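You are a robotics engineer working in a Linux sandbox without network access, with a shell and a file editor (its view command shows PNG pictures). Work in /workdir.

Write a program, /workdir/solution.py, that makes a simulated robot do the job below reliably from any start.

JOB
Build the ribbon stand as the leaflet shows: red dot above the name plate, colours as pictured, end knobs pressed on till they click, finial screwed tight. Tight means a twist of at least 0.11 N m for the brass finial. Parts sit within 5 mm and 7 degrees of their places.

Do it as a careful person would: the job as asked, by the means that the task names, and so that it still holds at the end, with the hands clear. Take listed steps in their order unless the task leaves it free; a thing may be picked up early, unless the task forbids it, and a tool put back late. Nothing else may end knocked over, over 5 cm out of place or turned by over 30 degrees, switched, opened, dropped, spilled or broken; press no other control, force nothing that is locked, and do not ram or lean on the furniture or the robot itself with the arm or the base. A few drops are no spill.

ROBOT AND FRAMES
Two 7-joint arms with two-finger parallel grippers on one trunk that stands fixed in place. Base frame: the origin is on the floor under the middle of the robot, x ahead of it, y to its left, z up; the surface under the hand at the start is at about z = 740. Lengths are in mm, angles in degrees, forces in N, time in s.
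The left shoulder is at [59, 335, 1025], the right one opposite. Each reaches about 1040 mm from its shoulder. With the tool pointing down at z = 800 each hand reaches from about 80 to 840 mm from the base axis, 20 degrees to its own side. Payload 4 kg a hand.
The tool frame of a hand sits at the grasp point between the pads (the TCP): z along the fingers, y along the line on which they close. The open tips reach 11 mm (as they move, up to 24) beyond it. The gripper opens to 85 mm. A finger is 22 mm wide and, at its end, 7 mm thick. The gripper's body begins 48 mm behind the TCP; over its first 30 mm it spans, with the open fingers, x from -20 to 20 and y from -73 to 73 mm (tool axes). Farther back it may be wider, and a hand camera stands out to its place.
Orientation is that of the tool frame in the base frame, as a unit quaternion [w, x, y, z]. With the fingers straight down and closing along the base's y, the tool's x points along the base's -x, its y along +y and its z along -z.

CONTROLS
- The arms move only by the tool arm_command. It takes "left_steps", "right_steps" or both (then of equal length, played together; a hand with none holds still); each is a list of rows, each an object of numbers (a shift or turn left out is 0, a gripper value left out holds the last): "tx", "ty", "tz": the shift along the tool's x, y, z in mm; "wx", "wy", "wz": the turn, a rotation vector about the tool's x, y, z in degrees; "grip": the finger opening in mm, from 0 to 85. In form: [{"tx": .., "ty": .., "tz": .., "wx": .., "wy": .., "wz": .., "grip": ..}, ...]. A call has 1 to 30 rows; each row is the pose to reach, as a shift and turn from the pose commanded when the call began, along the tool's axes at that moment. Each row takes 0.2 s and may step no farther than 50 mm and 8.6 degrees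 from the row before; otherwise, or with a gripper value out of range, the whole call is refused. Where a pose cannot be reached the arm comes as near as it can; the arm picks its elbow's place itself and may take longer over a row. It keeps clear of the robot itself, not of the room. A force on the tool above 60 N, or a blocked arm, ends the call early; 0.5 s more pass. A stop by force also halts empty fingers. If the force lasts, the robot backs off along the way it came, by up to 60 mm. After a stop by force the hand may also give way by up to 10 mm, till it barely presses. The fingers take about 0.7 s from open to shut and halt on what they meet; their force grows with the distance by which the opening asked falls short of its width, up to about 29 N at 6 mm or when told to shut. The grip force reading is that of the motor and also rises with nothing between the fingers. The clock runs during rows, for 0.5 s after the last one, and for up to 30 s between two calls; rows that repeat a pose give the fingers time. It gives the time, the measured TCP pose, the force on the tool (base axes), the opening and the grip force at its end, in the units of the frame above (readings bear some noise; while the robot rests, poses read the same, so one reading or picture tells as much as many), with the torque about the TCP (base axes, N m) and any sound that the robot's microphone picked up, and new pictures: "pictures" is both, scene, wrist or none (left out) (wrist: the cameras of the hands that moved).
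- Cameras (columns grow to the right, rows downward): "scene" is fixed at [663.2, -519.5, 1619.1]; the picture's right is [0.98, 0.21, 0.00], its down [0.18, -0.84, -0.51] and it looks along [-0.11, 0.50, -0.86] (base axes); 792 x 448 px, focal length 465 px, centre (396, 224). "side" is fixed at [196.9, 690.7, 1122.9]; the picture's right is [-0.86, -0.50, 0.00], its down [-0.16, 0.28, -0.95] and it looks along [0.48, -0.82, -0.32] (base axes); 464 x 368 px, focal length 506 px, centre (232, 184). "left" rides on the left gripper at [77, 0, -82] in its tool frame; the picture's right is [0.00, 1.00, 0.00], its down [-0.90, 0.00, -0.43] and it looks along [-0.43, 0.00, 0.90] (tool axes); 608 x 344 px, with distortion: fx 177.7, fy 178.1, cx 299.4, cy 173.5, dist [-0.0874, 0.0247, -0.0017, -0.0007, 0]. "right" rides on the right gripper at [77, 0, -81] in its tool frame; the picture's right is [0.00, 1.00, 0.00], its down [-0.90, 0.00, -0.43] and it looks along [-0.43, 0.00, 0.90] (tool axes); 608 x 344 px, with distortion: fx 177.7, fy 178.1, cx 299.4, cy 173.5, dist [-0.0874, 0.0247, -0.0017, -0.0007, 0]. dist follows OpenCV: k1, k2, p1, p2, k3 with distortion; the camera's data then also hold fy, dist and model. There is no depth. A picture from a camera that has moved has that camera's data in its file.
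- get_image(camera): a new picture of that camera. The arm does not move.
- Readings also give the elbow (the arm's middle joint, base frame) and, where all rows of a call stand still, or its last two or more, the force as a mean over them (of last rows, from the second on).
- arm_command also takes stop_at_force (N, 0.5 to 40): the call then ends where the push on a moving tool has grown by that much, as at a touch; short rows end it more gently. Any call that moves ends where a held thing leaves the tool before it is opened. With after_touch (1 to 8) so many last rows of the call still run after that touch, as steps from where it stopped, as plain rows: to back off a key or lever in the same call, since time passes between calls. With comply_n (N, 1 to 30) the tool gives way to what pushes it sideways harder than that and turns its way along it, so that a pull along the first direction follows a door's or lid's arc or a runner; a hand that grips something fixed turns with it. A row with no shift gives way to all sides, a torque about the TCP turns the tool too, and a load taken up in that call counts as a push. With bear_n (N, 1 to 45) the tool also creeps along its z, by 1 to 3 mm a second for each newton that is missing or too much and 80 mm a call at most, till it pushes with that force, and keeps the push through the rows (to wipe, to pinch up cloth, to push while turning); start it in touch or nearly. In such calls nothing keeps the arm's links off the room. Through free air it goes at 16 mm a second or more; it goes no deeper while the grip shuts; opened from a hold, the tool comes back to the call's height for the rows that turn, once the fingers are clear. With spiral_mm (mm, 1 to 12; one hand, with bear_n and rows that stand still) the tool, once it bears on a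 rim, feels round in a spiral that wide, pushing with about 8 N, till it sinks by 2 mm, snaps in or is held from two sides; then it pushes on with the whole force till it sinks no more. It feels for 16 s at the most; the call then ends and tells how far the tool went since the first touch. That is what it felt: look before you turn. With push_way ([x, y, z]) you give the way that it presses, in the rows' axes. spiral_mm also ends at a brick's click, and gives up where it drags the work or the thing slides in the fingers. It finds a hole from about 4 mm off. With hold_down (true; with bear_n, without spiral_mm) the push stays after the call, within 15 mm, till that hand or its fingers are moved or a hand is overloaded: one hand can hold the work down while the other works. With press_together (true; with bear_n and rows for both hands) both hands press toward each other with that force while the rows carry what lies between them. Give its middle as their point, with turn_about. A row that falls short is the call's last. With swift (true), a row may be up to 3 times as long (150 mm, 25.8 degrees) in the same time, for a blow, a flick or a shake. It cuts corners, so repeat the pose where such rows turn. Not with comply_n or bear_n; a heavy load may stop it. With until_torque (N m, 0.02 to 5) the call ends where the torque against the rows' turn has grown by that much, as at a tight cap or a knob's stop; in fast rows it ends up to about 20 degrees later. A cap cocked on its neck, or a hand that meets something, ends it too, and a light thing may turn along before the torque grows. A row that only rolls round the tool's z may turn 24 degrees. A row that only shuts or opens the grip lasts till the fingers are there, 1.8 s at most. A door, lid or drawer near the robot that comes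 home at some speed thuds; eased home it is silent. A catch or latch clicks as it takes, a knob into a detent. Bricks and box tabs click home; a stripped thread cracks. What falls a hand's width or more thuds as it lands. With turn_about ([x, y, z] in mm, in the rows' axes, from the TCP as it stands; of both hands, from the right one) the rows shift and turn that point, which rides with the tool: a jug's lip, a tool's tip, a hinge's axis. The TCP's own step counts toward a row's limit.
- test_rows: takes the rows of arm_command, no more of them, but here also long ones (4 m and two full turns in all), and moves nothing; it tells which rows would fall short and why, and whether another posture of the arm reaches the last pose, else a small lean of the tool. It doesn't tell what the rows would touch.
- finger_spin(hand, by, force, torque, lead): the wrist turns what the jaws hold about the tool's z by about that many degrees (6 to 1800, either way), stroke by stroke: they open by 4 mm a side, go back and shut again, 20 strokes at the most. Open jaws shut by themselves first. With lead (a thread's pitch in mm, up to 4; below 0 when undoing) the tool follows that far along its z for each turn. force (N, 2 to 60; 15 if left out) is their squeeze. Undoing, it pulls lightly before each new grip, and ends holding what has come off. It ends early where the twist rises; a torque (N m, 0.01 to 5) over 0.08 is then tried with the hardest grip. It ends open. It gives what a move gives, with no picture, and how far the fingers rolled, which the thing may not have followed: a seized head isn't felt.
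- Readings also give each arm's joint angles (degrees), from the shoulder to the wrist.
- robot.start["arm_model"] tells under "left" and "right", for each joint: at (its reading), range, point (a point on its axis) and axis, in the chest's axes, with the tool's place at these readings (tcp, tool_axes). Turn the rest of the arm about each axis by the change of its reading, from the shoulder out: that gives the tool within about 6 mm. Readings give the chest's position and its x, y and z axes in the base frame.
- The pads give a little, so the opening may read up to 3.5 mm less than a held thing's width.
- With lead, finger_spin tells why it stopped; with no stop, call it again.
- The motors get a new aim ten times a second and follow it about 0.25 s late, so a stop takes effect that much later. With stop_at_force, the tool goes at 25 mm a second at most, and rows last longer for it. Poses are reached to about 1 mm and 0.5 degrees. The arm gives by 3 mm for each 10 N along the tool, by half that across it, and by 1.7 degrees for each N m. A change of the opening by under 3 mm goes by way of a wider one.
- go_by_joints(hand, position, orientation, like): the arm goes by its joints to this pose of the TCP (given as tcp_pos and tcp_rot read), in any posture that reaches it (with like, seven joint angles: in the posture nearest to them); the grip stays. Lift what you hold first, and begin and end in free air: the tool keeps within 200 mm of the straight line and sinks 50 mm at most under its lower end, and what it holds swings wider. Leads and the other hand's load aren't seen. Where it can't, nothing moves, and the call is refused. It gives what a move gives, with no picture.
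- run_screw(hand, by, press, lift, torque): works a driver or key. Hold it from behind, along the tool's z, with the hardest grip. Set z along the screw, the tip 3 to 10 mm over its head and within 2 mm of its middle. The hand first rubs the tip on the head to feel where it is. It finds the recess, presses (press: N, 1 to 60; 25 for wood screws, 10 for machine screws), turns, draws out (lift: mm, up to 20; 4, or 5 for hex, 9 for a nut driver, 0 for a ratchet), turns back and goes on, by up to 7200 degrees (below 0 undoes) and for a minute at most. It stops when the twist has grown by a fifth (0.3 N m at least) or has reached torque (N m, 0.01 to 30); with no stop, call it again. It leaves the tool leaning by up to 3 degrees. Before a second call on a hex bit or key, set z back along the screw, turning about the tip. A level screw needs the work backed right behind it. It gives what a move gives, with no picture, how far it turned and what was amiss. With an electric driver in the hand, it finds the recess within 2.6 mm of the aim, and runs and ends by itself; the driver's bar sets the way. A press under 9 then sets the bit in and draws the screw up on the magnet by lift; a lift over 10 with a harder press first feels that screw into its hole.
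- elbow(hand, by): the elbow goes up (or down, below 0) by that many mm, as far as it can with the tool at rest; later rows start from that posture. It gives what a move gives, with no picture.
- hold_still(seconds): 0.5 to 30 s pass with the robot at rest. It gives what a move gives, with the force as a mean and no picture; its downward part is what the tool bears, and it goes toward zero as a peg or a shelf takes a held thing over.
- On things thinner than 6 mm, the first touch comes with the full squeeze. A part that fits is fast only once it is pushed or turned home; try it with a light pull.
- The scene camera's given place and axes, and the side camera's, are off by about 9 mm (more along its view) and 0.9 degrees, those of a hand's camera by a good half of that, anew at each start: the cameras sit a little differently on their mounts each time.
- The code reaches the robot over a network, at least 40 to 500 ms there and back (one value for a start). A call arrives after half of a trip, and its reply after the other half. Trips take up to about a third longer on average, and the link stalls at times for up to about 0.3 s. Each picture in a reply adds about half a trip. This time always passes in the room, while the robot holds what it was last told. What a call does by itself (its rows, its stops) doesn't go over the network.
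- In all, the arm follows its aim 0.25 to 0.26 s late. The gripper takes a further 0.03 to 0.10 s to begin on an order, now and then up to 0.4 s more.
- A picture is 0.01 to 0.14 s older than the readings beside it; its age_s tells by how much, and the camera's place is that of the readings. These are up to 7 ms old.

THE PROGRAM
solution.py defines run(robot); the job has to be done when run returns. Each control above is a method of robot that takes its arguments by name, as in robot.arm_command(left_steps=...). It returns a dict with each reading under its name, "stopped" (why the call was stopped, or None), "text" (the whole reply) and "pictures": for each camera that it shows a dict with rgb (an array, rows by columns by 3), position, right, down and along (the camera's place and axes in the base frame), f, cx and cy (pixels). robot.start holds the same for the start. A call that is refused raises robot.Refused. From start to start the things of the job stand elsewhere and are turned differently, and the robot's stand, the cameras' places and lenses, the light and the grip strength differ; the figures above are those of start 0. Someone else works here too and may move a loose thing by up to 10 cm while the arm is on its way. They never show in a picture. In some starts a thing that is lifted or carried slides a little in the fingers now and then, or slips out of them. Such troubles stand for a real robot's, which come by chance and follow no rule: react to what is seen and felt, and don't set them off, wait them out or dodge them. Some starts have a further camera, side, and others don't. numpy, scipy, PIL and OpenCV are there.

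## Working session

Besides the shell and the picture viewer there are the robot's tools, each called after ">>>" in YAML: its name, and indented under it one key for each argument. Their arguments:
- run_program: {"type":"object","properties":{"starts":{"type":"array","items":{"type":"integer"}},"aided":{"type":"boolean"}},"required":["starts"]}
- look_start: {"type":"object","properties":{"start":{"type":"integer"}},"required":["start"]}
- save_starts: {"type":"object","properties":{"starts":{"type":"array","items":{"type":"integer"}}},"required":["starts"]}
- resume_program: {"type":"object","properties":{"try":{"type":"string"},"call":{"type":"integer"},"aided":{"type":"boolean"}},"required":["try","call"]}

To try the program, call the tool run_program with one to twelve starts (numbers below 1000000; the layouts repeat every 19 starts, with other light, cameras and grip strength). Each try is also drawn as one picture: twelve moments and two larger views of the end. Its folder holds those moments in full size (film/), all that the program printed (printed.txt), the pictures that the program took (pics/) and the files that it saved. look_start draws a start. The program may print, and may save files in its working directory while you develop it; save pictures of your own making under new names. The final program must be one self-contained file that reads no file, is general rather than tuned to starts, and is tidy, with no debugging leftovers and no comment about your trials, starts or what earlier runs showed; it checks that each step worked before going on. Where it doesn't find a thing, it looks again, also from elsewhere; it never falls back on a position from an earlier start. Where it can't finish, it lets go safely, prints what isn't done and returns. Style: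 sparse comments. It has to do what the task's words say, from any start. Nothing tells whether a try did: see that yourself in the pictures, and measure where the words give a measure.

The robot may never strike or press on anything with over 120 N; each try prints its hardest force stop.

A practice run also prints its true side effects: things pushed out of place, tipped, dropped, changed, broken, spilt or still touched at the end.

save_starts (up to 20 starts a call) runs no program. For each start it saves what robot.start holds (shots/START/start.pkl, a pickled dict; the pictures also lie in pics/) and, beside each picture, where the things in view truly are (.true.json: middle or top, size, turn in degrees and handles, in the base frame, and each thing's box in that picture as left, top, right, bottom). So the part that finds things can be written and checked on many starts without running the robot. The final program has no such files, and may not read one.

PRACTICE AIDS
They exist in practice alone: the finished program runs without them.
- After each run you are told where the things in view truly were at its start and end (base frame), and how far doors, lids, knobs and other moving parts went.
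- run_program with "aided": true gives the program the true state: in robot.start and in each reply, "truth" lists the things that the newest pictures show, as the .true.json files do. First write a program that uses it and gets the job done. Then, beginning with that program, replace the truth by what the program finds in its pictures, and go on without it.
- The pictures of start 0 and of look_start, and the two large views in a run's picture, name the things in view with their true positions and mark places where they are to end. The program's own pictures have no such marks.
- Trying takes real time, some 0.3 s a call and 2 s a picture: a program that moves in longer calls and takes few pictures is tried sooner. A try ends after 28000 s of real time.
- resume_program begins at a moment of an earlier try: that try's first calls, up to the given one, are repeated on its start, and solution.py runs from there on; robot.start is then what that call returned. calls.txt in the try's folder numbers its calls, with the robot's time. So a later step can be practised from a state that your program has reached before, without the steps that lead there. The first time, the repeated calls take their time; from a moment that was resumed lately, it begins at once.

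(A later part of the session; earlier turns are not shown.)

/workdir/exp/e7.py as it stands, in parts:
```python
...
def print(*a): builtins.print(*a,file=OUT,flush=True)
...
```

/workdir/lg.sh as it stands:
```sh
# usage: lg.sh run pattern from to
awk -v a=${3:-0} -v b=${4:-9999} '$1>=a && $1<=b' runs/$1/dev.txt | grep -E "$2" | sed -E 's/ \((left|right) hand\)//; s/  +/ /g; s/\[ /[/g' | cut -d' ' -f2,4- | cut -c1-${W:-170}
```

>>> run_program:
  starts: [1,3,4,7,9,10,11,12,13,15,16,17]
  aided: true

```text
start 1: the program ran to its end; ended at 1889 s after 742 calls; force stops 0; side effects: none; picture: runs/016_start1/film.png
truly, at the start (base frame, mm): iron foot middle [519.0, 66.0, 761.0], turned 133.0 degrees; wooden post middle [596.0, 388.0, 848.0], turned 37.0 degrees; spool arm middle [441.0, 328.0, 789.0], turned -92.0 degrees; small red ribbon spool middle [465.0, -102.0, 755.0], turned -83.0 degrees; spool arm middle [438.0, 258.0, 789.0], turned -92.0 degrees; small gold ribbon spool middle [626.0, -360.0, 755.0], turned -28.0 degrees; spool arm middle [511.0, 325.0, 789.0], turned -92.0 degrees; small blue ribbon spool middle [426.0, -283.0, 755.0], turned 123.0 degrees; spool arm middle [508.0, 255.0, 789.0], turned -92.0 degrees; small pink ribbon spool middle [343.0, -99.0, 755.0], turned 41.0 degrees; brass finial middle [573.0, -201.0, 758.0], turned 76.0 degrees; end knob middle [393.0, 166.0, 750.0], turned 4.0 degrees; end knob middle [571.0, 257.0, 750.0], turned 49.0 degrees; end knob middle [331.0, 212.0, 750.0], turned 51.0 degrees; end knob middle [610.0, -63.0, 750.0], turned -171.0 degrees; arm holder middle [475.0, 292.0, 755.0], turned -92.0 degrees
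truly, at the end (base frame, mm): iron foot middle [518.0, 65.0, 761.0], turned 90.0 degrees; wooden post middle [518.0, 65.0, 860.0], turned 90.0 degrees; spool arm middle [518.0, 96.0, 933.0], turned -9.0 degrees; small red ribbon spool middle [518.0, 23.0, 818.0], turned 179.0 degrees; spool arm middle [518.0, 34.0, 897.0], turned -179.0 degrees; small gold ribbon spool middle [518.0, 105.0, 854.0], turned -177.0 degrees; spool arm middle [518.0, 96.0, 855.0], turned -170.0 degrees; small blue ribbon spool middle [517.0, 23.0, 896.0], turned 3.0 degrees; spool arm middle [518.0, 34.0, 819.0], turned -180.0 degrees; small pink ribbon spool middle [519.0, 105.0, 932.0], turned -2.0 degrees; brass finial middle [518.0, 65.0, 975.0], turned -179.0 degrees; end knob middle [518.0, 138.0, 854.0], turned -179.0 degrees; end knob middle [517.0, -8.0, 896.0], turned -178.0 degrees; end knob middle [519.0, 138.0, 932.0], turned 0.0 degrees; end knob middle [518.0, -8.0, 818.0], turned 0.0 degrees; arm holder middle [475.0, 291.0, 755.0], turned -92.0 degrees
At the arm for the gold spool: the arm slipped out of the fingers.
At the red spool: the red spool slipped out of the fingers.
At the red spool: the red spool slipped out of the fingers.
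At the red spool: the red spool slipped out of the fingers.
At the pink spool: the pink spool slipped out of the fingers.
At the pink spool: the pink spool slipped out of the fingers.
At the pink spool: the pink spool slipped out of the fingers.
At the pink spool: the pink spool slipped out of the fingers.
At the knob for the gold spool: the knob slipped out of the fingers.
At the knob for the gold spool: the knob slipped out of the fingers.
At the knob for the blue spool: the knob slipped out of the fingers.
The ribbon stand is built.
calls 742 clock 1889 cpu 93

start 3: the program ran to its end; ended at 1537 s after 530 calls; force stops 0; side effects: none; picture: runs/016_start3/film.png
truly, at the start (base frame, mm): iron foot middle [525.0, 1.0, 761.0], turned 89.0 degrees; wooden post middle [327.0, 150.0, 848.0], turned 112.0 degrees; spool arm middle [421.0, 227.0, 789.0], turned -83.0 degrees; small red ribbon spool middle [300.0, -246.0, 755.0], turned -86.0 degrees; spool arm middle [430.0, 158.0, 789.0], turned -83.0 degrees; small gold ribbon spool middle [587.0, -513.0, 755.0], turned -171.0 degrees; spool arm middle [490.0, 237.0, 789.0], turned -83.0 degrees; small blue ribbon spool middle [565.0, -270.0, 755.0], turned 87.0 degrees; spool arm middle [499.0, 167.0, 789.0], turned -83.0 degrees; small pink ribbon spool middle [501.0, -431.0, 755.0], turned -156.0 degrees; brass finial middle [421.0, -383.0, 758.0], turned -133.0 degrees; end knob middle [330.0, 82.0, 750.0], turned 42.0 degrees; end knob middle [378.0, 17.0, 750.0], turned -60.0 degrees; end knob middle [371.0, -199.0, 750.0], turned 153.0 degrees; end knob middle [445.0, -211.0, 750.0], turned 130.0 degrees; arm holder middle [460.0, 197.0, 755.0], turned -83.0 degrees
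truly, at the end (base frame, mm): iron foot middle [525.0, 1.0, 761.0], turned 89.0 degrees; wooden post middle [525.0, 1.0, 860.0], turned 89.0 degrees; spool arm middle [525.0, 32.0, 933.0], turned -171.0 degrees; small red ribbon spool middle [525.0, -39.0, 818.0], turned 6.0 degrees; spool arm middle [525.0, -30.0, 897.0], turned -180.0 degrees; small gold ribbon spool middle [525.0, 42.0, 854.0], turned -73.0 degrees; spool arm middle [525.0, 32.0, 855.0], turned -3.0 degrees; small blue ribbon spool middle [525.0, -40.0, 896.0], turned 6.0 degrees; spool arm middle [525.0, -30.0, 819.0], turned 180.0 degrees; small pink ribbon spool middle [525.0, 39.0, 932.0], turned 179.0 degrees; brass finial middle [525.0, 1.0, 975.0], turned 48.0 degrees; end knob middle [525.0, 74.0, 854.0], turned 162.0 degrees; end knob middle [525.0, -72.0, 896.0], turned -53.0 degrees; end knob middle [526.0, 74.0, 932.0], turned -158.0 degrees; end knob middle [525.0, -72.0, 818.0], turned 5.0 degrees
At the red spool: the red spool slipped out of the fingers.
At the red spool: the red spool slipped out of the fingers.
At the gold spool: the gold spool slipped out of the fingers.
At the pink spool: the pink spool slipped out of the fingers.
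At the knob for the red spool: the knob slipped out of the fingers.
The ribbon stand is built.
calls 530 clock 1537 cpu 70

start 4: the program ran to its end; ended at 695 s after 247 calls; force stops 0; side effects: ribbon post is still touched; picture: runs/016_start4/film.png
truly, at the start (base frame, mm): iron foot middle [580.0, 35.0, 761.0], turned -133.0 degrees; wooden post middle [437.0, 343.0, 848.0], turned -14.0 degrees; spool arm middle [475.0, 245.0, 789.0], turned -95.0 degrees; small red ribbon spool middle [489.0, -400.0, 755.0], turned -107.0 degrees; spool arm middle [469.0, 175.0, 789.0], turned -95.0 degrees; small gold ribbon spool middle [766.0, -283.0, 755.0], turned 85.0 degrees; spool arm middle [545.0, 239.0, 789.0], turned -95.0 degrees; small blue ribbon spool middle [539.0, -257.0, 755.0], turned -155.0 degrees; spool arm middle [539.0, 170.0, 789.0], turned -95.0 degrees; small pink ribbon spool middle [458.0, -148.0, 755.0], turned 29.0 degrees; brass finial middle [581.0, -122.0, 758.0], turned 126.0 degrees; end knob middle [626.0, 251.0, 750.0], turned -84.0 degrees; end knob middle [376.0, 79.0, 750.0], turned -94.0 degrees; end knob middle [415.0, 2.0, 750.0], turned 154.0 degrees; end knob middle [681.0, -228.0, 750.0], turned 35.0 degrees; arm holder middle [507.0, 207.0, 755.0], turned -95.0 degrees
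truly, at the end (base frame, mm): iron foot middle [581.0, 35.0, 761.0], turned -90.0 degrees; wooden post middle [230.0, 60.0, 754.0], turned -57.0 degrees; spool arm middle [475.0, 245.0, 789.0], turned -95.0 degrees; small red ribbon spool middle [489.0, -400.0, 755.0], turned -107.0 degrees; spool arm middle [469.0, 175.0, 789.0], turned -95.0 degrees; small gold ribbon spool middle [766.0, -283.0, 755.0], turned 85.0 degrees; spool arm middle [545.0, 239.0, 789.0], turned -95.0 degrees; small blue ribbon spool middle [539.0, -257.0, 755.0], turned -155.0 degrees; spool arm middle [539.0, 170.0, 789.0], turned -95.0 degrees; small pink ribbon spool middle [458.0, -148.0, 755.0], turned 29.0 degrees; brass finial middle [581.0, -122.0, 758.0], turned 126.0 degrees; end knob middle [626.0, 251.0, 750.0], turned -84.0 degrees; end knob middle [376.0, 79.0, 750.0], turned -94.0 degrees; end knob middle [415.0, 2.0, 750.0], turned 154.0 degrees; end knob middle [681.0, -228.0, 750.0], turned 35.0 degrees
At the post: the post slipped out of the fingers.
At the post: no such part is to be seen.
At the post: no such part is to be seen.
At the post: no such part is to be seen.
At the post: no such part is to be seen.
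At the post: no such part is to be seen.
At the post: no such part is to be seen.
At the post: no such part is to be seen.
Not done: post, finial, arm for the pink spool, arm for the blue spool, arm for the gold spool, arm for the red spool, red spool, gold spool, blue spool, pink spool, knob for the red spool, knob for the gold spool, knob for the blue spool, knob for the pink spool.
calls 247 clock 695 cpu 93

start 7: the program ran to its end; ended at 1589 s after 508 calls; force stops 0; side effects: none; picture: runs/016_start7/film.png
truly, at the start (base frame, mm): iron foot middle [581.0, 153.0, 761.0], turned -84.0 degrees; wooden post middle [404.0, 46.0, 848.0], turned 121.0 degrees; spool arm middle [392.0, 313.0, 789.0], turned -81.0 degrees; small red ribbon spool middle [516.0, -383.0, 755.0], turned -61.0 degrees; spool arm middle [404.0, 244.0, 789.0], turned -81.0 degrees; small gold ribbon spool middle [619.0, -367.0, 755.0], turned 45.0 degrees; spool arm middle [461.0, 325.0, 789.0], turned -81.0 degrees; small blue ribbon spool middle [469.0, -252.0, 755.0], turned -14.0 degrees; spool arm middle [473.0, 256.0, 789.0], turned -81.0 degrees; small pink ribbon spool middle [516.0, -31.0, 755.0], turned -79.0 degrees; brass finial middle [602.0, -239.0, 758.0], turned 148.0 degrees; end knob middle [497.0, 399.0, 750.0], turned 67.0 degrees; end knob middle [337.0, 100.0, 750.0], turned -116.0 degrees; end knob middle [295.0, 45.0, 750.0], turned -23.0 degrees; end knob middle [287.0, -93.0, 750.0], turned -128.0 degrees; arm holder middle [432.0, 284.0, 755.0], turned -81.0 degrees
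truly, at the end (base frame, mm): iron foot middle [582.0, 112.0, 761.0], turned -90.0 degrees; wooden post middle [582.0, 112.0, 860.0], turned -90.0 degrees; spool arm middle [582.0, 143.0, 897.0], turned -19.0 degrees; small red ribbon spool middle [582.0, 152.0, 818.0], turned -173.0 degrees; spool arm middle [582.0, 80.0, 933.0], turned -179.0 degrees; small gold ribbon spool middle [582.0, 73.0, 854.0], turned 178.0 degrees; spool arm middle [582.0, 143.0, 819.0], turned -10.0 degrees; small blue ribbon spool middle [663.0, 18.0, 768.0], turned -6.0 degrees; spool arm middle [582.0, 81.0, 855.0], turned -164.0 degrees; small pink ribbon spool middle [510.0, -51.0, 755.0], turned -83.0 degrees; brass finial middle [582.0, 112.0, 975.0], turned 105.0 degrees; end knob middle [497.0, 399.0, 750.0], turned 67.0 degrees; end knob middle [337.0, 100.0, 750.0], turned -116.0 degrees; end knob middle [295.0, 45.0, 750.0], turned -23.0 degrees; end knob middle [287.0, -93.0, 750.0], turned -128.0 degrees; arm holder middle [432.0, 285.0, 755.0], turned -81.0 degrees
At the post: the post slipped out of the fingers.
At the blue spool: the blue spool slipped out of the fingers.
At the blue spool: the left hand did not get through (stopped in row 1 (left hand): the held thing left the tool; the commanded pose is now the measured one).
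At the blue spool: the blue spool slipped out of the fingers.
At the blue spool: the blue spool is not where it was.
At the blue spool: no such part is to be seen.
At the blue spool: the blue spool slipped out of the fingers.
At the blue spool: no hand can bring it.
At the blue spool: no hand can bring it.
Not done: blue spool, pink spool, knob for the red spool, knob for the gold spool, knob for the blue spool, knob for the pink spool.
calls 508 clock 1589 cpu 98

start 9: the program ran to its end; ended at 1375 s after 489 calls; force stops 0; side effects: none; picture: runs/016_start9/film.png
truly, at the start (base frame, mm): iron foot middle [562.0, 80.0, 761.0], turned -103.0 degrees; wooden post middle [417.0, 177.0, 848.0], turned -131.0 degrees; spool arm middle [500.0, 324.0, 789.0], turned -99.0 degrees; small red ribbon spool middle [406.0, -84.0, 755.0], turned 161.0 degrees; spool arm middle [489.0, 255.0, 789.0], turned -99.0 degrees; small gold ribbon spool middle [611.0, -119.0, 755.0], turned 173.0 degrees; spool arm middle [569.0, 313.0, 789.0], turned -99.0 degrees; small blue ribbon spool middle [382.0, -191.0, 755.0], turned -138.0 degrees; spool arm middle [558.0, 244.0, 789.0], turned -99.0 degrees; small pink ribbon spool middle [702.0, -300.0, 755.0], turned -43.0 degrees; brass finial middle [547.0, -247.0, 758.0], turned 170.0 degrees; end knob middle [649.0, 251.0, 750.0], turned 22.0 degrees; end knob middle [380.0, -7.0, 750.0], turned 43.0 degrees; end knob middle [611.0, -50.0, 750.0], turned -49.0 degrees; end knob middle [517.0, -102.0, 750.0], turned -143.0 degrees; arm holder middle [529.0, 284.0, 755.0], turned -99.0 degrees
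truly, at the end (base frame, mm): iron foot middle [563.0, 80.0, 761.0], turned -103.0 degrees; wooden post middle [563.0, 80.0, 860.0], turned -103.0 degrees; spool arm middle [570.0, 111.0, 897.0], turned -16.0 degrees; small red ribbon spool middle [571.0, 120.0, 818.0], turned -12.0 degrees; spool arm middle [556.0, 50.0, 933.0], turned 168.0 degrees; small gold ribbon spool middle [554.0, 41.0, 854.0], turned -12.0 degrees; spool arm middle [570.0, 111.0, 819.0], turned -15.0 degrees; small blue ribbon spool middle [572.0, 120.0, 896.0], turned -19.0 degrees; spool arm middle [556.0, 50.0, 855.0], turned 168.0 degrees; small pink ribbon spool middle [554.0, 41.0, 932.0], turned 168.0 degrees; brass finial middle [563.0, 80.0, 975.0], turned 113.0 degrees; end knob middle [579.0, 151.0, 896.0], turned -15.0 degrees; end knob middle [578.0, 151.0, 818.0], turned 161.0 degrees; end knob middle [547.0, 9.0, 932.0], turned 169.0 degrees; end knob middle [546.0, 9.0, 854.0], turned -14.0 degrees; arm holder middle [528.0, 285.0, 755.0], turned -99.0 degrees
At the knob for the red spool: the knob slipped out of the fingers.
At the knob for the pink spool: the knob slipped out of the fingers.
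The ribbon stand is built.
calls 489 clock 1375 cpu 69

start 10: the program ran to its end; ended at 1197 s after 380 calls; force stops 0; side effects: none; picture: runs/016_start10/film.png
truly, at the start (base frame, mm): iron foot middle [546.0, 26.0, 761.0], turned 129.0 degrees; wooden post middle [399.0, 291.0, 848.0], turned -157.0 degrees; spool arm middle [501.0, 319.0, 789.0], turned -71.0 degrees; small red ribbon spool middle [464.0, -229.0, 755.0], turned 98.0 degrees; spool arm middle [524.0, 252.0, 789.0], turned -71.0 degrees; small gold ribbon spool middle [632.0, -145.0, 755.0], turned -7.0 degrees; spool arm middle [568.0, 341.0, 789.0], turned -71.0 degrees; small blue ribbon spool middle [480.0, -136.0, 755.0], turned 120.0 degrees; spool arm middle [590.0, 275.0, 789.0], turned -71.0 degrees; small pink ribbon spool middle [368.0, -333.0, 755.0], turned -31.0 degrees; brass finial middle [639.0, -236.0, 758.0], turned -10.0 degrees; end knob middle [566.0, 176.0, 750.0], turned 74.0 degrees; end knob middle [351.0, -30.0, 750.0], turned -34.0 degrees; end knob middle [391.0, 61.0, 750.0], turned -80.0 degrees; end knob middle [621.0, -335.0, 750.0], turned 72.0 degrees; arm holder middle [546.0, 297.0, 755.0], turned -71.0 degrees
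truly, at the end (base frame, mm): iron foot middle [546.0, 26.0, 761.0], turned 90.0 degrees; wooden post middle [546.0, 26.0, 860.0], turned 90.0 degrees; spool arm middle [522.0, 291.0, 778.0], turned -147.0 degrees; small red ribbon spool middle [464.0, -229.0, 755.0], turned 98.0 degrees; spool arm middle [546.0, -5.0, 897.0], turned -172.0 degrees; small gold ribbon spool middle [632.0, -145.0, 755.0], turned -7.0 degrees; spool arm middle [546.0, 57.0, 933.0], turned -9.0 degrees; small blue ribbon spool middle [480.0, -136.0, 755.0], turned 120.0 degrees; spool arm middle [683.0, 102.0, 747.0], turned 141.0 degrees; small pink ribbon spool middle [368.0, -333.0, 755.0], turned -31.0 degrees; brass finial middle [546.0, 26.0, 975.0], turned 35.0 degrees; end knob middle [566.0, 176.0, 750.0], turned 74.0 degrees; end knob middle [351.0, -30.0, 750.0], turned -34.0 degrees; end knob middle [391.0, 61.0, 750.0], turned -80.0 degrees; end knob middle [621.0, -335.0, 750.0], turned 72.0 degrees; arm holder middle [544.0, 297.0, 755.0], turned -71.0 degrees
At the arm for the pink spool: the arm slipped out of the fingers.
At the arm for the gold spool: the arm slipped out of the fingers.
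At the arm for the gold spool: no hand can bring it.
At the arm for the gold spool: no hand can bring it.
At the arm for the gold spool: no hand can bring it.
At the arm for the gold spool: no hand can bring it.
At the arm for the gold spool: no hand can bring it.
At the arm for the gold spool: no hand can bring it.
At the arm for the gold spool: no hand can bring it.
Not done: arm for the gold spool, arm for the red spool, red spool, gold spool, blue spool, pink spool, knob for the red spool, knob for the gold spool, knob for the blue spool, knob for the pink spool.
calls 380 clock 1197 cpu 97

start 11: the program ran to its end; ended at 346 s after 147 calls; force stops 0; side effects: none; picture: runs/016_start11/film.png
truly, at the start (base frame, mm): iron foot middle [530.0, 13.0, 761.0], turned 96.0 degrees; wooden post middle [542.0, 184.0, 848.0], turned -51.0 degrees; spool arm middle [332.0, 109.0, 789.0], turned -88.0 degrees; small red ribbon spool middle [639.0, -401.0, 755.0], turned 171.0 degrees; spool arm middle [334.0, 39.0, 789.0], turned -88.0 degrees; small gold ribbon spool middle [400.0, -150.0, 755.0], turned -12.0 degrees; spool arm middle [402.0, 111.0, 789.0], turned -88.0 degrees; small blue ribbon spool middle [527.0, -231.0, 755.0], turned -4.0 degrees; spool arm middle [404.0, 41.0, 789.0], turned -88.0 degrees; small pink ribbon spool middle [524.0, -383.0, 755.0], turned -120.0 degrees; brass finial middle [314.0, -366.0, 758.0], turned 15.0 degrees; end knob middle [245.0, 102.0, 750.0], turned -6.0 degrees; end knob middle [425.0, -65.0, 750.0], turned 81.0 degrees; end knob middle [278.0, -159.0, 750.0], turned -126.0 degrees; end knob middle [368.0, -226.0, 750.0], turned 162.0 degrees; arm holder middle [368.0, 75.0, 755.0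], turned -88.0 degrees
truly, at the end (base frame, mm): iron foot middle [530.0, 13.0, 761.0], turned 96.0 degrees; wooden post middle [575.0, -7.0, 798.0], turned 80.0 degrees; spool arm middle [332.0, 109.0, 789.0], turned -88.0 degrees; small red ribbon spool middle [639.0, -401.0, 755.0], turned 171.0 degrees; spool arm middle [334.0, 39.0, 789.0], turned -88.0 degrees; small gold ribbon spool middle [400.0, -150.0, 755.0], turned -12.0 degrees; spool arm middle [402.0, 111.0, 789.0], turned -88.0 degrees; small blue ribbon spool middle [527.0, -231.0, 755.0], turned -4.0 degrees; spool arm middle [404.0, 41.0, 789.0], turned -88.0 degrees; small pink ribbon spool middle [524.0, -383.0, 755.0], turned -120.0 degrees; brass finial middle [314.0, -366.0, 758.0], turned 15.0 degrees; end knob middle [245.0, 102.0, 750.0], turned -6.0 degrees; end knob middle [425.0, -65.0, 750.0], turned 81.0 degrees; end knob middle [278.0, -159.0, 750.0], turned -126.0 degrees; end knob middle [368.0, -226.0, 750.0], turned 162.0 degrees
At the post: the left hand did not get through (out of reach).
At the post: the post had to be put down where it was.
At the post: the post slipped out of the fingers.
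At the post: no hand can bring it.
At the post: no hand can bring it.
At the post: no hand can bring it.
At the post: no hand can bring it.
At the post: no hand can bring it.
Not done: post, finial, arm for the pink spool, arm for the blue spool, arm for the gold spool, arm for the red spool, red spool, gold spool, blue spool, pink spool, knob for the red spool, knob for the gold spool, knob for the blue spool, knob for the pink spool.
calls 147 clock 346 cpu 38

start 12: the program ran to its end; ended at 1614 s after 589 calls; force stops 0; side effects: none; picture: runs/016_start12/film.png
truly, at the start (base frame, mm): iron foot middle [440.0, 118.0, 761.0], turned -88.0 degrees; wooden post middle [660.0, 353.0, 848.0], turned -33.0 degrees; spool arm middle [343.0, 366.0, 789.0], turned -76.0 degrees; small red ribbon spool middle [693.0, -281.0, 755.0], turned -52.0 degrees; spool arm middle [360.0, 299.0, 789.0], turned -76.0 degrees; small gold ribbon spool middle [510.0, -202.0, 755.0], turned 117.0 degrees; spool arm middle [410.0, 384.0, 789.0], turned -76.0 degrees; small blue ribbon spool middle [611.0, 164.0, 755.0], turned -133.0 degrees; spool arm middle [428.0, 316.0, 789.0], turned -76.0 degrees; small pink ribbon spool middle [419.0, -196.0, 755.0], turned -120.0 degrees; brass finial middle [512.0, -34.0, 758.0], turned -48.0 degrees; end knob middle [325.0, 151.0, 750.0], turned 151.0 degrees; end knob middle [337.0, 97.0, 750.0], turned -97.0 degrees; end knob middle [408.0, -68.0, 750.0], turned -60.0 degrees; end knob middle [531.0, -101.0, 750.0], turned 101.0 degrees; arm holder middle [385.0, 341.0, 755.0], turned -76.0 degrees
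truly, at the end (base frame, mm): iron foot middle [440.0, 118.0, 761.0], turned -88.0 degrees; wooden post middle [440.0, 117.0, 860.0], turned -88.0 degrees; spool arm middle [440.0, 149.0, 897.0], turned -169.0 degrees; small red ribbon spool middle [439.0, 158.0, 818.0], turned -82.0 degrees; spool arm middle [441.0, 86.0, 933.0], turned -8.0 degrees; small gold ribbon spool middle [442.0, 77.0, 854.0], turned -172.0 degrees; spool arm middle [440.0, 149.0, 819.0], turned -8.0 degrees; small blue ribbon spool middle [439.0, 157.0, 896.0], turned -177.0 degrees; spool arm middle [442.0, 86.0, 855.0], turned -177.0 degrees; small pink ribbon spool middle [442.0, 80.0, 932.0], turned 1.0 degrees; brass finial middle [440.0, 117.0, 975.0], turned -15.0 degrees; end knob middle [439.0, 190.0, 818.0], turned 1.0 degrees; end knob middle [443.0, 45.0, 932.0], turned 179.0 degrees; end knob middle [443.0, 45.0, 854.0], turned -4.0 degrees; end knob middle [438.0, 190.0, 896.0], turned 4.0 degrees; arm holder middle [385.0, 342.0, 755.0], turned -75.0 degrees
At the post: the post slipped out of the fingers.
At the arm for the pink spool: the arm slipped out of the fingers.
At the gold spool: the gold spool slipped out of the fingers.
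At the gold spool: the right hand did not get through (out of reach).
At the gold spool: the right arm cannot do that: row 1 steps farther than a row can; nothing moved.
At the gold spool: the right hand did not get through (out of reach).
At the gold spool: the right hand did not get through (out of reach).
At the blue spool: the blue spool slipped out of the fingers.
At the knob for the blue spool: the knob slipped out of the fingers.
The ribbon stand is built.
calls 589 clock 1614 cpu 77

start 13: the program ran to its end; ended at 2173 s after 719 calls; force stops 0; side effects: ribbon spool on the floor; picture: runs/016_start13/film.png
truly, at the start (base frame, mm): iron foot middle [562.0, 151.0, 761.0], turned -13.0 degrees; wooden post middle [740.0, 349.0, 848.0], turned -104.0 degrees; spool arm middle [490.0, 346.0, 789.0], turned -85.0 degrees; small red ribbon spool middle [533.0, -385.0, 755.0], turned 12.0 degrees; spool arm middle [497.0, 277.0, 789.0], turned -85.0 degrees; small gold ribbon spool middle [502.0, -201.0, 755.0], turned 128.0 degrees; spool arm middle [560.0, 353.0, 789.0], turned -85.0 degrees; small blue ribbon spool middle [395.0, -154.0, 755.0], turned -76.0 degrees; spool arm middle [567.0, 283.0, 789.0], turned -85.0 degrees; small pink ribbon spool middle [630.0, -55.0, 755.0], turned 31.0 degrees; brass finial middle [584.0, -246.0, 758.0], turned -110.0 degrees; end knob middle [445.0, 208.0, 750.0], turned -82.0 degrees; end knob middle [413.0, 93.0, 750.0], turned -97.0 degrees; end knob middle [418.0, 23.0, 750.0], turned 49.0 degrees; end knob middle [583.0, -149.0, 750.0], turned 64.0 degrees; arm holder middle [529.0, 315.0, 755.0], turned -85.0 degrees
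truly, at the end (base frame, mm): iron foot middle [562.0, 69.0, 761.0], turned -90.0 degrees; wooden post middle [562.0, 69.0, 860.0], turned -90.0 degrees; spool arm middle [562.0, 100.0, 897.0], turned -10.0 degrees; small red ribbon spool middle [561.0, 108.0, 818.0], turned -179.0 degrees; spool arm middle [562.0, 37.0, 933.0], turned -63.0 degrees; small gold ribbon spool middle [562.0, 29.0, 854.0], turned 4.0 degrees; spool arm middle [561.0, 100.0, 819.0], turned -9.0 degrees; small blue ribbon spool middle [473.0, -566.0, 15.0], turned -33.0 degrees; spool arm middle [562.0, 38.0, 855.0], turned -179.0 degrees; small pink ribbon spool middle [630.0, -55.0, 755.0], turned 31.0 degrees; brass finial middle [562.0, 69.0, 975.0], turned -13.0 degrees; end knob middle [445.0, 208.0, 750.0], turned -82.0 degrees; end knob middle [413.0, 93.0, 750.0], turned -97.0 degrees; end knob middle [418.0, 23.0, 750.0], turned 49.0 degrees; end knob middle [583.0, -149.0, 750.0], turned 64.0 degrees; arm holder middle [527.0, 314.0, 755.0], turned -84.0 degrees
Looking again: a leaflet is not to be seen.
At the finial: the finial slipped out of the fingers.
At the blue spool: the blue spool slipped out of the fingers.
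At the blue spool: the blue spool was not between the fingers.
At the blue spool: the blue spool is not where it was.
At the blue spool: no such part is to be seen.
At the blue spool: no such part is to be seen.
At the blue spool: no such part is to be seen.
At the blue spool: no such part is to be seen.
At the blue spool: the blue spool is not where it was.
Not done: blue spool, pink spool, knob for the red spool, knob for the gold spool, knob for the blue spool, knob for the pink spool.
calls 719 clock 2173 cpu 133

start 15: the program ran to its end; ended at 858 s after 271 calls; force stops 0; side effects: none; picture: runs/016_start15/film.png
truly, at the start (base frame, mm): iron foot middle [493.0, -44.0, 761.0], turned -179.0 degrees; wooden post middle [592.0, 238.0, 848.0], turned -82.0 degrees; spool arm middle [378.0, 282.0, 789.0], turned -105.0 degrees; small red ribbon spool middle [353.0, -29.0, 755.0], turned 170.0 degrees; spool arm middle [360.0, 215.0, 789.0], turned -105.0 degrees; small gold ribbon spool middle [594.0, -373.0, 755.0], turned 126.0 degrees; spool arm middle [445.0, 264.0, 789.0], turned -105.0 degrees; small blue ribbon spool middle [455.0, -286.0, 755.0], turned 41.0 degrees; spool arm middle [427.0, 197.0, 789.0], turned -105.0 degrees; small pink ribbon spool middle [615.0, -242.0, 755.0], turned -73.0 degrees; brass finial middle [806.0, -267.0, 758.0], turned 42.0 degrees; end knob middle [527.0, 169.0, 750.0], turned -152.0 degrees; end knob middle [565.0, 74.0, 750.0], turned 43.0 degrees; end knob middle [621.0, 18.0, 750.0], turned 159.0 degrees; end knob middle [609.0, -99.0, 750.0], turned -154.0 degrees; arm holder middle [403.0, 239.0, 755.0], turned -105.0 degrees
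truly, at the end (base frame, mm): iron foot middle [493.0, -45.0, 761.0], turned -90.0 degrees; wooden post middle [493.0, -45.0, 860.0], turned -90.0 degrees; spool arm middle [493.0, -14.0, 897.0], turned -9.0 degrees; small red ribbon spool middle [353.0, -29.0, 755.0], turned 170.0 degrees; spool arm middle [493.0, -76.0, 933.0], turned -1.0 degrees; small gold ribbon spool middle [594.0, -373.0, 755.0], turned 126.0 degrees; spool arm middle [493.0, -76.0, 855.0], turned -3.0 degrees; small blue ribbon spool middle [455.0, -286.0, 755.0], turned 41.0 degrees; spool arm middle [459.0, 177.0, 748.0], turned -44.0 degrees; small pink ribbon spool middle [615.0, -242.0, 755.0], turned -73.0 degrees; brass finial middle [493.0, -45.0, 975.0], turned 133.0 degrees; end knob middle [527.0, 169.0, 750.0], turned -152.0 degrees; end knob middle [565.0, 74.0, 750.0], turned 43.0 degrees; end knob middle [621.0, 18.0, 750.0], turned 159.0 degrees; end knob middle [609.0, -99.0, 750.0], turned -154.0 degrees; arm holder middle [401.0, 239.0, 755.0], turned -104.0 degrees
At the arm for the pink spool: the arm slipped out of the fingers.
At the arm for the red spool: no hand can bring it.
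At the arm for the red spool: no hand can bring it.
At the arm for the red spool: no hand can bring it.
At the arm for the red spool: no hand can bring it.
At the arm for the red spool: no hand can bring it.
At the arm for the red spool: no hand can bring it.
At the arm for the red spool: no hand can bring it.
At the arm for the red spool: no hand can bring it.
Not done: arm for the red spool, red spool, gold spool, blue spool, pink spool, knob for the red spool, knob for the gold spool, knob for the blue spool, knob for the pink spool.
calls 271 clock 858 cpu 59

start 16: the program ran to its end; ended at 1973 s after 725 calls; force stops 0; side effects: ribbon knob on the floor; picture: runs/016_start16/film.png
truly, at the start (base frame, mm): iron foot middle [597.0, -23.0, 761.0], turned 97.0 degrees; wooden post middle [784.0, 253.0, 848.0], turned 77.0 degrees; spool arm middle [523.0, 334.0, 789.0], turned -79.0 degrees; small red ribbon spool middle [466.0, -374.0, 755.0], turned 113.0 degrees; spool arm middle [537.0, 266.0, 789.0], turned -79.0 degrees; small gold ribbon spool middle [623.0, -164.0, 755.0], turned 8.0 degrees; spool arm middle [592.0, 348.0, 789.0], turned -79.0 degrees; small blue ribbon spool middle [607.0, -272.0, 755.0], turned 72.0 degrees; spool arm middle [606.0, 279.0, 789.0], turned -79.0 degrees; small pink ribbon spool middle [483.0, -250.0, 755.0], turned -75.0 degrees; brass finial middle [650.0, -380.0, 758.0], turned -130.0 degrees; end knob middle [463.0, 401.0, 750.0], turned -117.0 degrees; end knob middle [404.0, 28.0, 750.0], turned -83.0 degrees; end knob middle [473.0, -132.0, 750.0], turned 93.0 degrees; end knob middle [707.0, -50.0, 750.0], turned -127.0 degrees; arm holder middle [564.0, 307.0, 755.0], turned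 -79.0 degrees
truly, at the end (base frame, mm): iron foot middle [597.0, -23.0, 761.0], turned 97.0 degrees; wooden post middle [597.0, -23.0, 860.0], turned 97.0 degrees; spool arm middle [602.0, -53.0, 897.0], turned -169.0 degrees; small red ribbon spool middle [603.0, -63.0, 818.0], turned 11.0 degrees; spool arm middle [594.0, 8.0, 855.0], turned -3.0 degrees; small gold ribbon spool middle [593.0, 17.0, 854.0], turned 1.0 degrees; spool arm middle [593.0, 9.0, 933.0], turned -1.0 degrees; small blue ribbon spool middle [603.0, -62.0, 896.0], turned 173.0 degrees; spool arm middle [602.0, -53.0, 819.0], turned -171.0 degrees; small pink ribbon spool middle [592.0, 17.0, 932.0], turned -167.0 degrees; brass finial middle [597.0, -23.0, 975.0], turned 163.0 degrees; end knob middle [589.0, 50.0, 854.0], turned 5.0 degrees; end knob middle [245.0, 165.0, 10.0], turned 55.0 degrees; end knob middle [607.0, -95.0, 818.0], turned 179.0 degrees; end knob middle [533.0, -76.0, 754.0], turned 32.0 degrees; arm holder middle [565.0, 307.0, 755.0], turned -79.0 degrees
At the arm for the pink spool: the arm slipped out of the fingers.
At the knob for the blue spool: the knob slipped out of the fingers.
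At the knob for the blue spool: the knob slipped out of the fingers.
At the knob for the blue spool: the knob slipped out of the fingers.
At the knob for the blue spool: no hand can bring it.
At the knob for the blue spool: no hand can bring it.
At the knob for the blue spool: no hand can bring it.
At the knob for the blue spool: no hand can bring it.
At the knob for the blue spool: no hand can bring it.
Not done: knob for the blue spool, knob for the pink spool.
calls 725 clock 1972 cpu 132

start 17: the program ran to its end; ended at 885 s after 269 calls; force stops 0; side effects: none; picture: runs/016_start17/film.png
truly, at the start (base frame, mm): iron foot middle [595.0, 44.0, 761.0], turned 110.0 degrees; wooden post middle [478.0, 346.0, 848.0], turned -55.0 degrees; spool arm middle [413.0, 250.0, 789.0], turned -91.0 degrees; small red ribbon spool middle [372.0, -238.0, 755.0], turned -3.0 degrees; spool arm middle [412.0, 180.0, 789.0], turned -91.0 degrees; small gold ribbon spool middle [506.0, -374.0, 755.0], turned -104.0 degrees; spool arm middle [483.0, 249.0, 789.0], turned -91.0 degrees; small blue ribbon spool middle [699.0, -398.0, 755.0], turned 41.0 degrees; spool arm middle [482.0, 179.0, 789.0], turned -91.0 degrees; small pink ribbon spool middle [647.0, -277.0, 755.0], turned -168.0 degrees; brass finial middle [491.0, -137.0, 758.0], turned -138.0 degrees; end knob middle [603.0, 185.0, 750.0], turned -96.0 degrees; end knob middle [412.0, 70.0, 750.0], turned -164.0 degrees; end knob middle [415.0, -172.0, 750.0], turned -64.0 degrees; end knob middle [668.0, -114.0, 750.0], turned 162.0 degrees; arm holder middle [447.0, 214.0, 755.0], turned -91.0 degrees
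truly, at the end (base frame, mm): iron foot middle [594.0, 44.0, 761.0], turned 90.0 degrees; wooden post middle [594.0, 44.0, 860.0], turned 90.0 degrees; spool arm middle [628.0, 63.0, 759.0], turned -148.0 degrees; small red ribbon spool middle [372.0, -238.0, 755.0], turned -3.0 degrees; spool arm middle [594.0, 13.0, 897.0], turned 180.0 degrees; small gold ribbon spool middle [506.0, -374.0, 755.0], turned -104.0 degrees; spool arm middle [595.0, 75.0, 933.0], turned -10.0 degrees; small blue ribbon spool middle [699.0, -398.0, 755.0], turned 41.0 degrees; spool arm middle [595.0, 75.0, 855.0], turned -69.0 degrees; small pink ribbon spool middle [647.0, -277.0, 755.0], turned -168.0 degrees; brass finial middle [594.0, 44.0, 975.0], turned -122.0 degrees; end knob middle [603.0, 186.0, 750.0], turned -96.0 degrees; end knob middle [412.0, 70.0, 750.0], turned -164.0 degrees; end knob middle [415.0, -172.0, 750.0], turned -64.0 degrees; arm holder middle [450.0, 213.0, 755.0], turned -90.0 degrees
At the arm for the pink spool: the arm slipped out of the fingers.
At the arm for the red spool: no hand can bring it.
At the arm for the red spool: no hand can bring it.
At the arm for the red spool: no hand can bring it.
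At the arm for the red spool: no hand can bring it.
At the arm for the red spool: no hand can bring it.
At the arm for the red spool: no hand can bring it.
At the arm for the red spool: no hand can bring it.
At the arm for the red spool: no hand can bring it.
Not done: arm for the red spool, red spool, gold spool, blue spool, pink spool, knob for the red spool, knob for the gold spool, knob for the blue spool, knob for the pink spool.
calls 269 clock 884 cpu 58
```

```bash
cd /workdir
W=200 sh lg.sh 016_start11 '.' 30 62 | grep -v 'load ERR'; echo; grep -nE 'TROUBLE|DEVDROP|REFIND' runs/016_start12/dev.txt | cut -c1-150
```

```text
30 r move<travel<park [389.3 -472. 1110.5] n10 off [-0.7 -2. 0.5] 0.4 el 37 F [-0.4 0. -0.4] w 85.3 
31 l grip<pick_up<fetch [389.8 469.2 1110. ] n2 off [0.2 -0.4 -0.1] 0.2 el 43 F [0.5 0.7 -0.7] w 52.3 
32 l move<travel<pick_up [542.6 184.2 987.2] n11 off [0.2 0.3 -1.7] 0.3 el 21 F [-0.6 0.8 0.4] w 52.3 
33 pic left look<look<pick_up #10
33 confirm post True agree 0.91/177 moved 0.4 0.1 ERR [0.1 -0.2 0. ] yaw -51.0/-50.9 tilt 0/0.0
34 l move<grasp<pick_up [542.2 183.4 969.4] n4 off [0.1 -0.4 0.5] 0.2 el 23 F [-0.4 0.2 0.9] w 52.3 
35 l feel<grasp<pick_up [542.2 184.2 923.7] n11 off [0.1 0.4 -0.2] 0.2 el 25 F [-0.5 0. 0.5] w 52.3 
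36 l grip<grasp<pick_up [542.2 184.2 923.9] n2 off [0.1 0.2 0.1] 0.3 el 24 F [-0.5 0.2 -0.3] w 28.0 
37 l pick_up<fetch<mount [541. 185.1 988.5] n11 off [-1.2 1. -0.4] 0.2 el 21 F [-0.3 -0.2 -0.4] w 28.0 
38 DEVDROP post
38 l move<travel<mount [528.1 30. 998.2] n25 off [-0.7 -0.4 1.3] 0.1 el 79 F [-0.3 -0.1 -0.3] w 28.0 
38 TROUBLE the left hand did not get through (out of reach)
39 l move<travel<set_down [518.1 182.4 988. ] n14 off [0.3 0.4 -0.9] 0.3 el 53 F [0.5 0.6 -0.2] w 28.0 
40 pic left look<look<set_down #11
40 hold post agree 0.34/124 moved 4.5 1.7 ERR [-5.3 0.1 32.8] yaw 0.0/-0.1 tilt 5/1.8
41 l move<set_down<put_aside [519.9 182.3 968.9] n4 off [1.2 0.3 -0.4] 0.4 el 53 F [0.1 -0.2 0.5] w 28.0 
42 l feel<set_down<put_aside [519.5 181.7 958.7] n9 off [0.8 -0.3 28.4] 0.4 el 50 F [-0.9 -0.3 1. ] w 28.0 row 6: FSTOP 
43 l move<shift<set_down [518.8 181.6 1008.1] n6 off [-0.7 -0.1 -0.6] 0.1 el 47 F [0.7 0.5 -0.8] w 28.0 
44 l move<travel<set_down [579.4 183.3 988.7] n5 off [0.7 1.3 -0.6] 0.3 el 43 F [0.5 -0.3 -2. ] w 28.0 
45 pic left look<look<set_down #12
45 hold post agree 0.38/116 moved 2.0 2.5 ERR [-9.1 0.6 34.2] yaw 0.0/-0.0 tilt 7/2.3
46 l move<set_down<put_aside [587.5 182.3 965.8] n5 off [0.1 0.3 -1.4] 0.4 el 41 F [-0.3 -0.1 -2. ] w 28.0 
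47 l feel<set_down<put_aside [588.7 181.7 958.3] n9 off [1.3 -0.3 30.1] 0.4 el 43 F [-0.5 0.1 0.3] w 28.0 row 5: FSTOP 
48 l move<shift<set_down [586.9 181.8 1009.6] n6 off [-1.8 0.1 1.3] 0.1 el 39 F [0.3 0.3 -1.8] w 28.0 
49 l move<travel<set_down [647.4 182.3 987. ] n5 off [-0. 0.3 -0.2] 0.4 el 30 F [0.2 -0.1 -1.8] w 28.0 
50 pic left look<look<set_down #13
50 hold post agree 0.38/118 moved 0.6 0.2 ERR [-7.1 0.2 34.9] yaw 0.0/-0.3 tilt 10/0.2
51 l move<set_down<put_aside [647.1 181.2 966.5] n4 off [-0.2 -0.8 -0.6] 0.4 el 32 F [0.2 -1. -1.1] w 28.0 
52 l feel<set_down<put_aside [647. 181.8 958.5] n9 off [-0.3 -0.2 30.4] 0.4 el 33 F [-0.4 -0.5 -0.3] w 28.0 row 5: FSTOP 
53 l move<shift<set_down [647.5 181.9 1007.6] n6 off [0.5 0.1 -0.9] 0.5 el 25 F [0.4 -0.6 -2. ] w 28.0 
54 l feel<put_aside<recover [647.5 181.4 958.5] n29 off [0.2 -0.5 218.5] 0.3 el 33 F [0.6 -0.5 0.2] w 28.0 row 7: FSTOP 
55 l grip<let_go<put_aside [647.5 181.4 958.4] n2 off [0. 0. -0.1] 0.0 el 33 F [0.4 -0.3 0. ] w 52.5 
56 l move<shift<put_aside [647.9 182.6 1023.5] n7 off [0.4 1.2 0. ] 0.0 el 22 F [-0.8 -0.2 -0.7] w 52.5 
56 TROUBLE the post had to be put down where it was
57 l move<travel<look_from [531.7 207.4 1072.6] n10 off [-1.3 0.4 0.7] 0.5 el 54 F [0.5 0.1 -0.3] w 52.5 
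58 l grip<look_from<survey [532.1 207.5 1072.2] n2 off [-0.3 0.3 -0. ] 0.3 el 54 F [-0.5 0.8 -0.2] w 85.1 
59 pic left look<look<look_from #14
60 l move<travel<look_from [513.1 227.1 1071.5] n18 off [0.1 0.1 -0.4] 0.4 el 21 F [0.2 0. -0.2] w 85.1 
61 pic left look<look<look_from #15
62 l move<travel<park [389.5 470. 1110. ] n10 off [-0.5 0. 0. ] 0.2 el 45 F [-0.6 0.3 0.4] w 85.1 

42:  38   88.6 DEVDROP post
45:  38   93.8 TROUBLE the post slipped out of the fingers
56:  48  116.2 REFIND post True [501.2 272.8 761.5] [ 0.3  1.  -0.1] ERR [-0.8 -1.2  0.5] yaw -16.0/-16.3 tilt 94/94.0
146: 112  429.7 DEVDROP arm
149: 112  434.8 TROUBLE the arm slipped out of the fingers
175: 137  496.4 REFIND arm True [256.2 113.8 747.3] [-0.3  1.   0. ] ERR [-0.8 -0.2 -0.7] yaw -164.0/106.4 tilt 90/89.7
343: 254  781.8 DEVDROP gold spool
346: 254  787.3 TROUBLE the gold spool slipped out of the fingers
377: 284  859.4 REFIND gold spool False [465.9 -97.6 858.9] [ 0.7 -0.5  0.5] ERR [ 12.9 -89.6  90.9] yaw 112.0/-115.9 tilt 90/62.5
400: 306  923.0 REFIND gold spool True [452.5  -8.1 767.8] [ 0.9  0.4 -0. ] ERR [-0.5 -0.1 -0.2] yaw 112.0/-156.3 tilt 90/91.5
416: 317  962.0 TROUBLE the right hand did not get through (out of reach)
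419: 319  966.1 TROUBLE the right arm cannot do that: row 1 steps farther than a row can; nothing moved
422: 321  968.1 TROUBLE the right hand did not get through (out of reach)
425: 323  970.0 TROUBLE the right hand did not get through (out of reach)
496: 376 1092.4 DEVDROP blue spool
499: 376 1096.5 TROUBLE the blue spool slipped out of the fingers
518: 394 1141.6 REFIND blue spool True [521.  207.1 755. ] [ 0. -0.  1.] ERR [-0.  -0.9  0. ] yaw -81.0/0.0 tilt 0/0.0
667: 494 1373.8 DEVDROP knob
670: 494 1380.6 TROUBLE the knob slipped out of the fingers
692: 515 1437.0 REFIND knob True [270.6 217.  750.5] [ 0. -0. -1.] ERR [-0.4 -0.   0.5] yaw 53.0/180.0 tilt 180/180.0
```

```bash
cd /workdir && W=200 sh lg.sh 016_start12 '.' 306 332 | grep -v 'load ERR'; python3 - <<'E'
import pickle
c=pickle.load(open('/workdir/runs/016_start12/log.pkl','rb'))[0]
for n in range(312,326): print(n+1,c[n][0],c[n][2]['right_joint angles'],[x[:150] for x in c[n][2]['text'].split('\n') if not x.startswith(('left_','right_','clock','chest'))])
E
```

```text
306 pic right look<look<look_from #84
306 REFIND gold spool True [452.5 -8.1 767.8] [0.9 0.4 -0. ] ERR [-0.5 -0.1 -0.2] yaw 112.0/-156.3 tilt 90/91.5
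306 ===== gold spool
306 PICK gold spool left grip 1 [438.7 -13.8 768.2]
307 r move<travel<park [391.1 -471.3 1110. ] n22 off [1.1 -1.3 0. ] 0.4 el 42 F [-0.2 0. -0.4] w 84.7 
308 l grip<pick_up<fetch [389.3 470.1 1109.6] n2 off [-0.3 -0.1 -0.3] 0.1 el 41 F [0.8 0.7 -0.1] w 80.1 
309 l move<travel<pick_up [443.7 -13.3 839.5] n26 off [0.5 -1.3 0.4] 0.2 el 73 F [-0.3 -0.5 0.5] w 80.1 
310 pic left look<look<pick_up #85
310 confirm gold spool True agree 0.93/120 moved 0.4 1.2 ERR [-0.2 -0.1 -0.3] yaw 112.0/-154.5 tilt 90/89.6
311 l move<grasp<pick_up [443.9 -12. 819.6] n4 off [0.6 -0.1 0.8] 0.2 el 75 F [-0.2 1.2 0.1] w 80.1 
312 l feel<grasp<pick_up [442.7 -11. 773.6] n11 off [-0.6 0.9 -0.2] 0.2 el 75 F [-0.9 0.1 0. ] w 80.1 
313 l grip<grasp<pick_up [443.1 -11.2 773.6] n2 off [0.1 0.2 -0.1] 0.3 el 78 F [0.4 0.6 0.2] w 55.7 
314 l pick_up<fetch<mount [442.5 -11.7 838.6] n11 off [-0.6 -0.4 -0. ] 0.1 el 77 F [-0.3 0.7 -0.7] w 55.7 
315 l move<travel<mount [423.2 -5.9 891.1] n15 off [1.6 -1. 1.1] 0.2 el 27 F [-0.2 -0.3 0. ] w 55.7 
316 r move<travel<watch [286.2 341. 1636.6] n30 off [-2.1 1.4 0.2] 0.2 el 34 F [0.4 -0.4 -0.2] w 85.2 
317 r move<travel<watch [217.6 234.8 1174.5] n24 off [-85.9 167.3 202.3] 60.1 el 25 F [-0.3 0. -0.6] w 84.7 ['right hand out of reach, approached as far as the arm can: row 13 (row 13: the arm would m
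317 TROUBLE the right hand did not get through (out of reach)
318 r move<travel<park [174.5 182. 1356.1] n30 off [-249.4 579.7 156.3] 111.0 el 234 F [-0.1 0. 0. ] w 84.7 ["right hand out of reach, approached as far as the arm can: row 7 (row 7: the arm would mee
319 REFUSED arm_command row 1 steps farther than a row can; nothing moved
319 TROUBLE the right arm cannot do that: row 1 steps farther than a row can; nothing moved
320 r raise_elbow<travel<park [174.6 182.2 1355.8] el 234 F [-0.2 -0.5 -1.4] w 84.7 ['right hand out of reach, approached as far as the arm can: row 1']
321 r move<travel<park [175.3 180.6 1356.7] n29 off [-214.7 650.6 246.7] 142.1 el 233 F [0. -0.7 -0.1] w 84.7 ["right hand out of reach, approached as far as the arm can: row 1 (row 1: the arm would m
321 TROUBLE the right hand did not get through (out of reach)
322 r raise_elbow<travel<park [175.3 180.6 1356.7] el 233 F [0.1 -0.4 0.6] w 84.7 ['right hand out of reach, approached as far as the arm can: row 1']
323 r move<travel<park [175.3 180.6 1356.7] n27 off [-214.7 650.6 246.7] 142.0 el 233 F [0.7 0.1 0.3] w 84.7 ["right hand out of reach, approached as far as the arm can: row 1 (row 1: the arm would me
323 TROUBLE the right hand did not get through (out of reach)
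324 r raise_elbow<travel<park [175.3 180.6 1356.7] el 233 F [-0.1 -0.1 -0.5] w 84.7 ['right hand out of reach, approached as far as the arm can: row 1']
325 r move<travel<park [391.8 -469.2 1109.3] n27 off [1.8 0.8 -0.7] 0.1 el 229 F [0.3 0.3 -0.3] w 84.7 
326 l move<travel<set_down [314.1 -6.3 830.6] n28 off [-1.6 1.2 0.4] 0.4 el 199 F [-0.7 -0.4 0. ] w 55.7 
327 pic left look<look<set_down #86
327 hold gold spool agree 0.86/63 moved 0.3 0.1 ERR [0.1 0.2 0.4] yaw -8.0/165.3 tilt 180/0.3
328 l move<set_down<put_aside [315.9 -8.1 809.8] n5 off [-0. -0.5 -0.4] 0.2 el 193 F [-0.4 -0.2 0.4] w 55.7 
329 l feel<set_down<put_aside [316.9 -7.7 770.5] n9 off [1. -0.1 -0.7] 0.3 el 196 F [-0.4 0.8 -0.5] w 55.7 
330 l feel<set_down<put_aside [315.7 -7.8 765.1] n14 off [-0.2 -0.2 9.9] 0.3 el 196 F [0.4 -0.1 0.7] w 55.7 row 8: FSTOP 
331 l grip<let_go<set_down [315.7 -7.8 765.1] n2 off [0. 0. 0.] 0.2 el 196 F [-0.6 -0.3 -0.3] w 79.5 
332 l move<shift<set_down [317. -7.6 830.3] n7 off [1.3 0.2 0.2] 0.1 el 192 F [-0.2 -0.5 0.3] w 79.5 
313 arm_command [-29.6, 6.6, -7.1, 87.8, 0.5, 85.7, 112.6] ["left joints allow a turn about the tool's z of: [150.0, -200.0]"]
314 arm_command [-29.6, 6.6, -7.1, 87.8, 0.5, 85.7, 112.6] ["left joints allow a turn about the tool's z of: [140.0, -210.0]"]
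315 arm_command [-29.6, 6.6, -7.1, 87.8, 0.5, 85.7, 112.6] ["left joints allow a turn about the tool's z of: [180.0, -240.0]"]
316 arm_command [60.0, 24.4, -42.6, 31.7, 57.1, 37.3, 108.7] ["right joints allow a turn about the tool's z of: [300.0, -70.0]"]
317 arm_command [52.9, 17.4, -47.2, 84.3, 52.0, 58.6, 117.7] ['right hand out of reach, approached as far as the arm can: row 13 (row 13: the arm would meet the other arm; short by 28.0 mm and 5.0 degrees)', "right joints allow a turn about the tool's z of: [0.0, -20.0]"]
318 arm_command [22.3, 36.4, -125.6, 79.7, 83.4, 86.8, 102.3] ["right hand out of reach, approached as far as the arm can: row 7 (row 7: the arm would meet the robot's body; short by 39.0 mm and 5.0 degrees)", "right joints allow a turn about the tool's z of: [30.0, -70.0]"]
319 elbow [22.3, 36.4, -125.6, 79.8, 83.4, 86.7, 102.3] ['right hand out of reach, approached as far as the arm can: row 1']
320 arm_command [21.7, 36.4, -126.1, 80.4, 83.7, 86.5, 102.0] ["right hand out of reach, approached as far as the arm can: row 1 (row 1: the arm would meet the robot's body; short by 11.0 mm and 2.0 degrees)", "right joints allow a turn about the tool's z of: [0.0, -70.0]"]
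321 elbow [21.7, 36.4, -126.1, 80.4, 83.7, 86.5, 102.0] ['right hand out of reach, approached as far as the arm can: row 1']
322 arm_command [21.7, 36.4, -126.1, 80.4, 83.7, 86.5, 102.0] ["right hand out of reach, approached as far as the arm can: row 1 (row 1: the arm would meet the robot's body; short by 12.0 mm and 0.0 degrees)", "right joints allow a turn about the tool's z of: [0.0, -70.0]"]
323 elbow [21.7, 36.4, -126.1, 80.4, 83.7, 86.5, 102.0] ['right hand out of reach, approached as far as the arm can: row 1']
324 arm_command [-75.5, 41.8, -106.3, 86.7, 41.2, 103.2, 65.5] ["right joints allow a turn about the tool's z of: [280.0, -120.0]"]
325 arm_command [-75.5, 41.7, -106.3, 86.7, 41.3, 103.2, 65.5] ["left joints allow a turn about the tool's z of: [80.0, -360.0]"]Traceback (most recent call last):
  File "<stdin>", line 3, in <module>
KeyError: 'right_joint angles'
```

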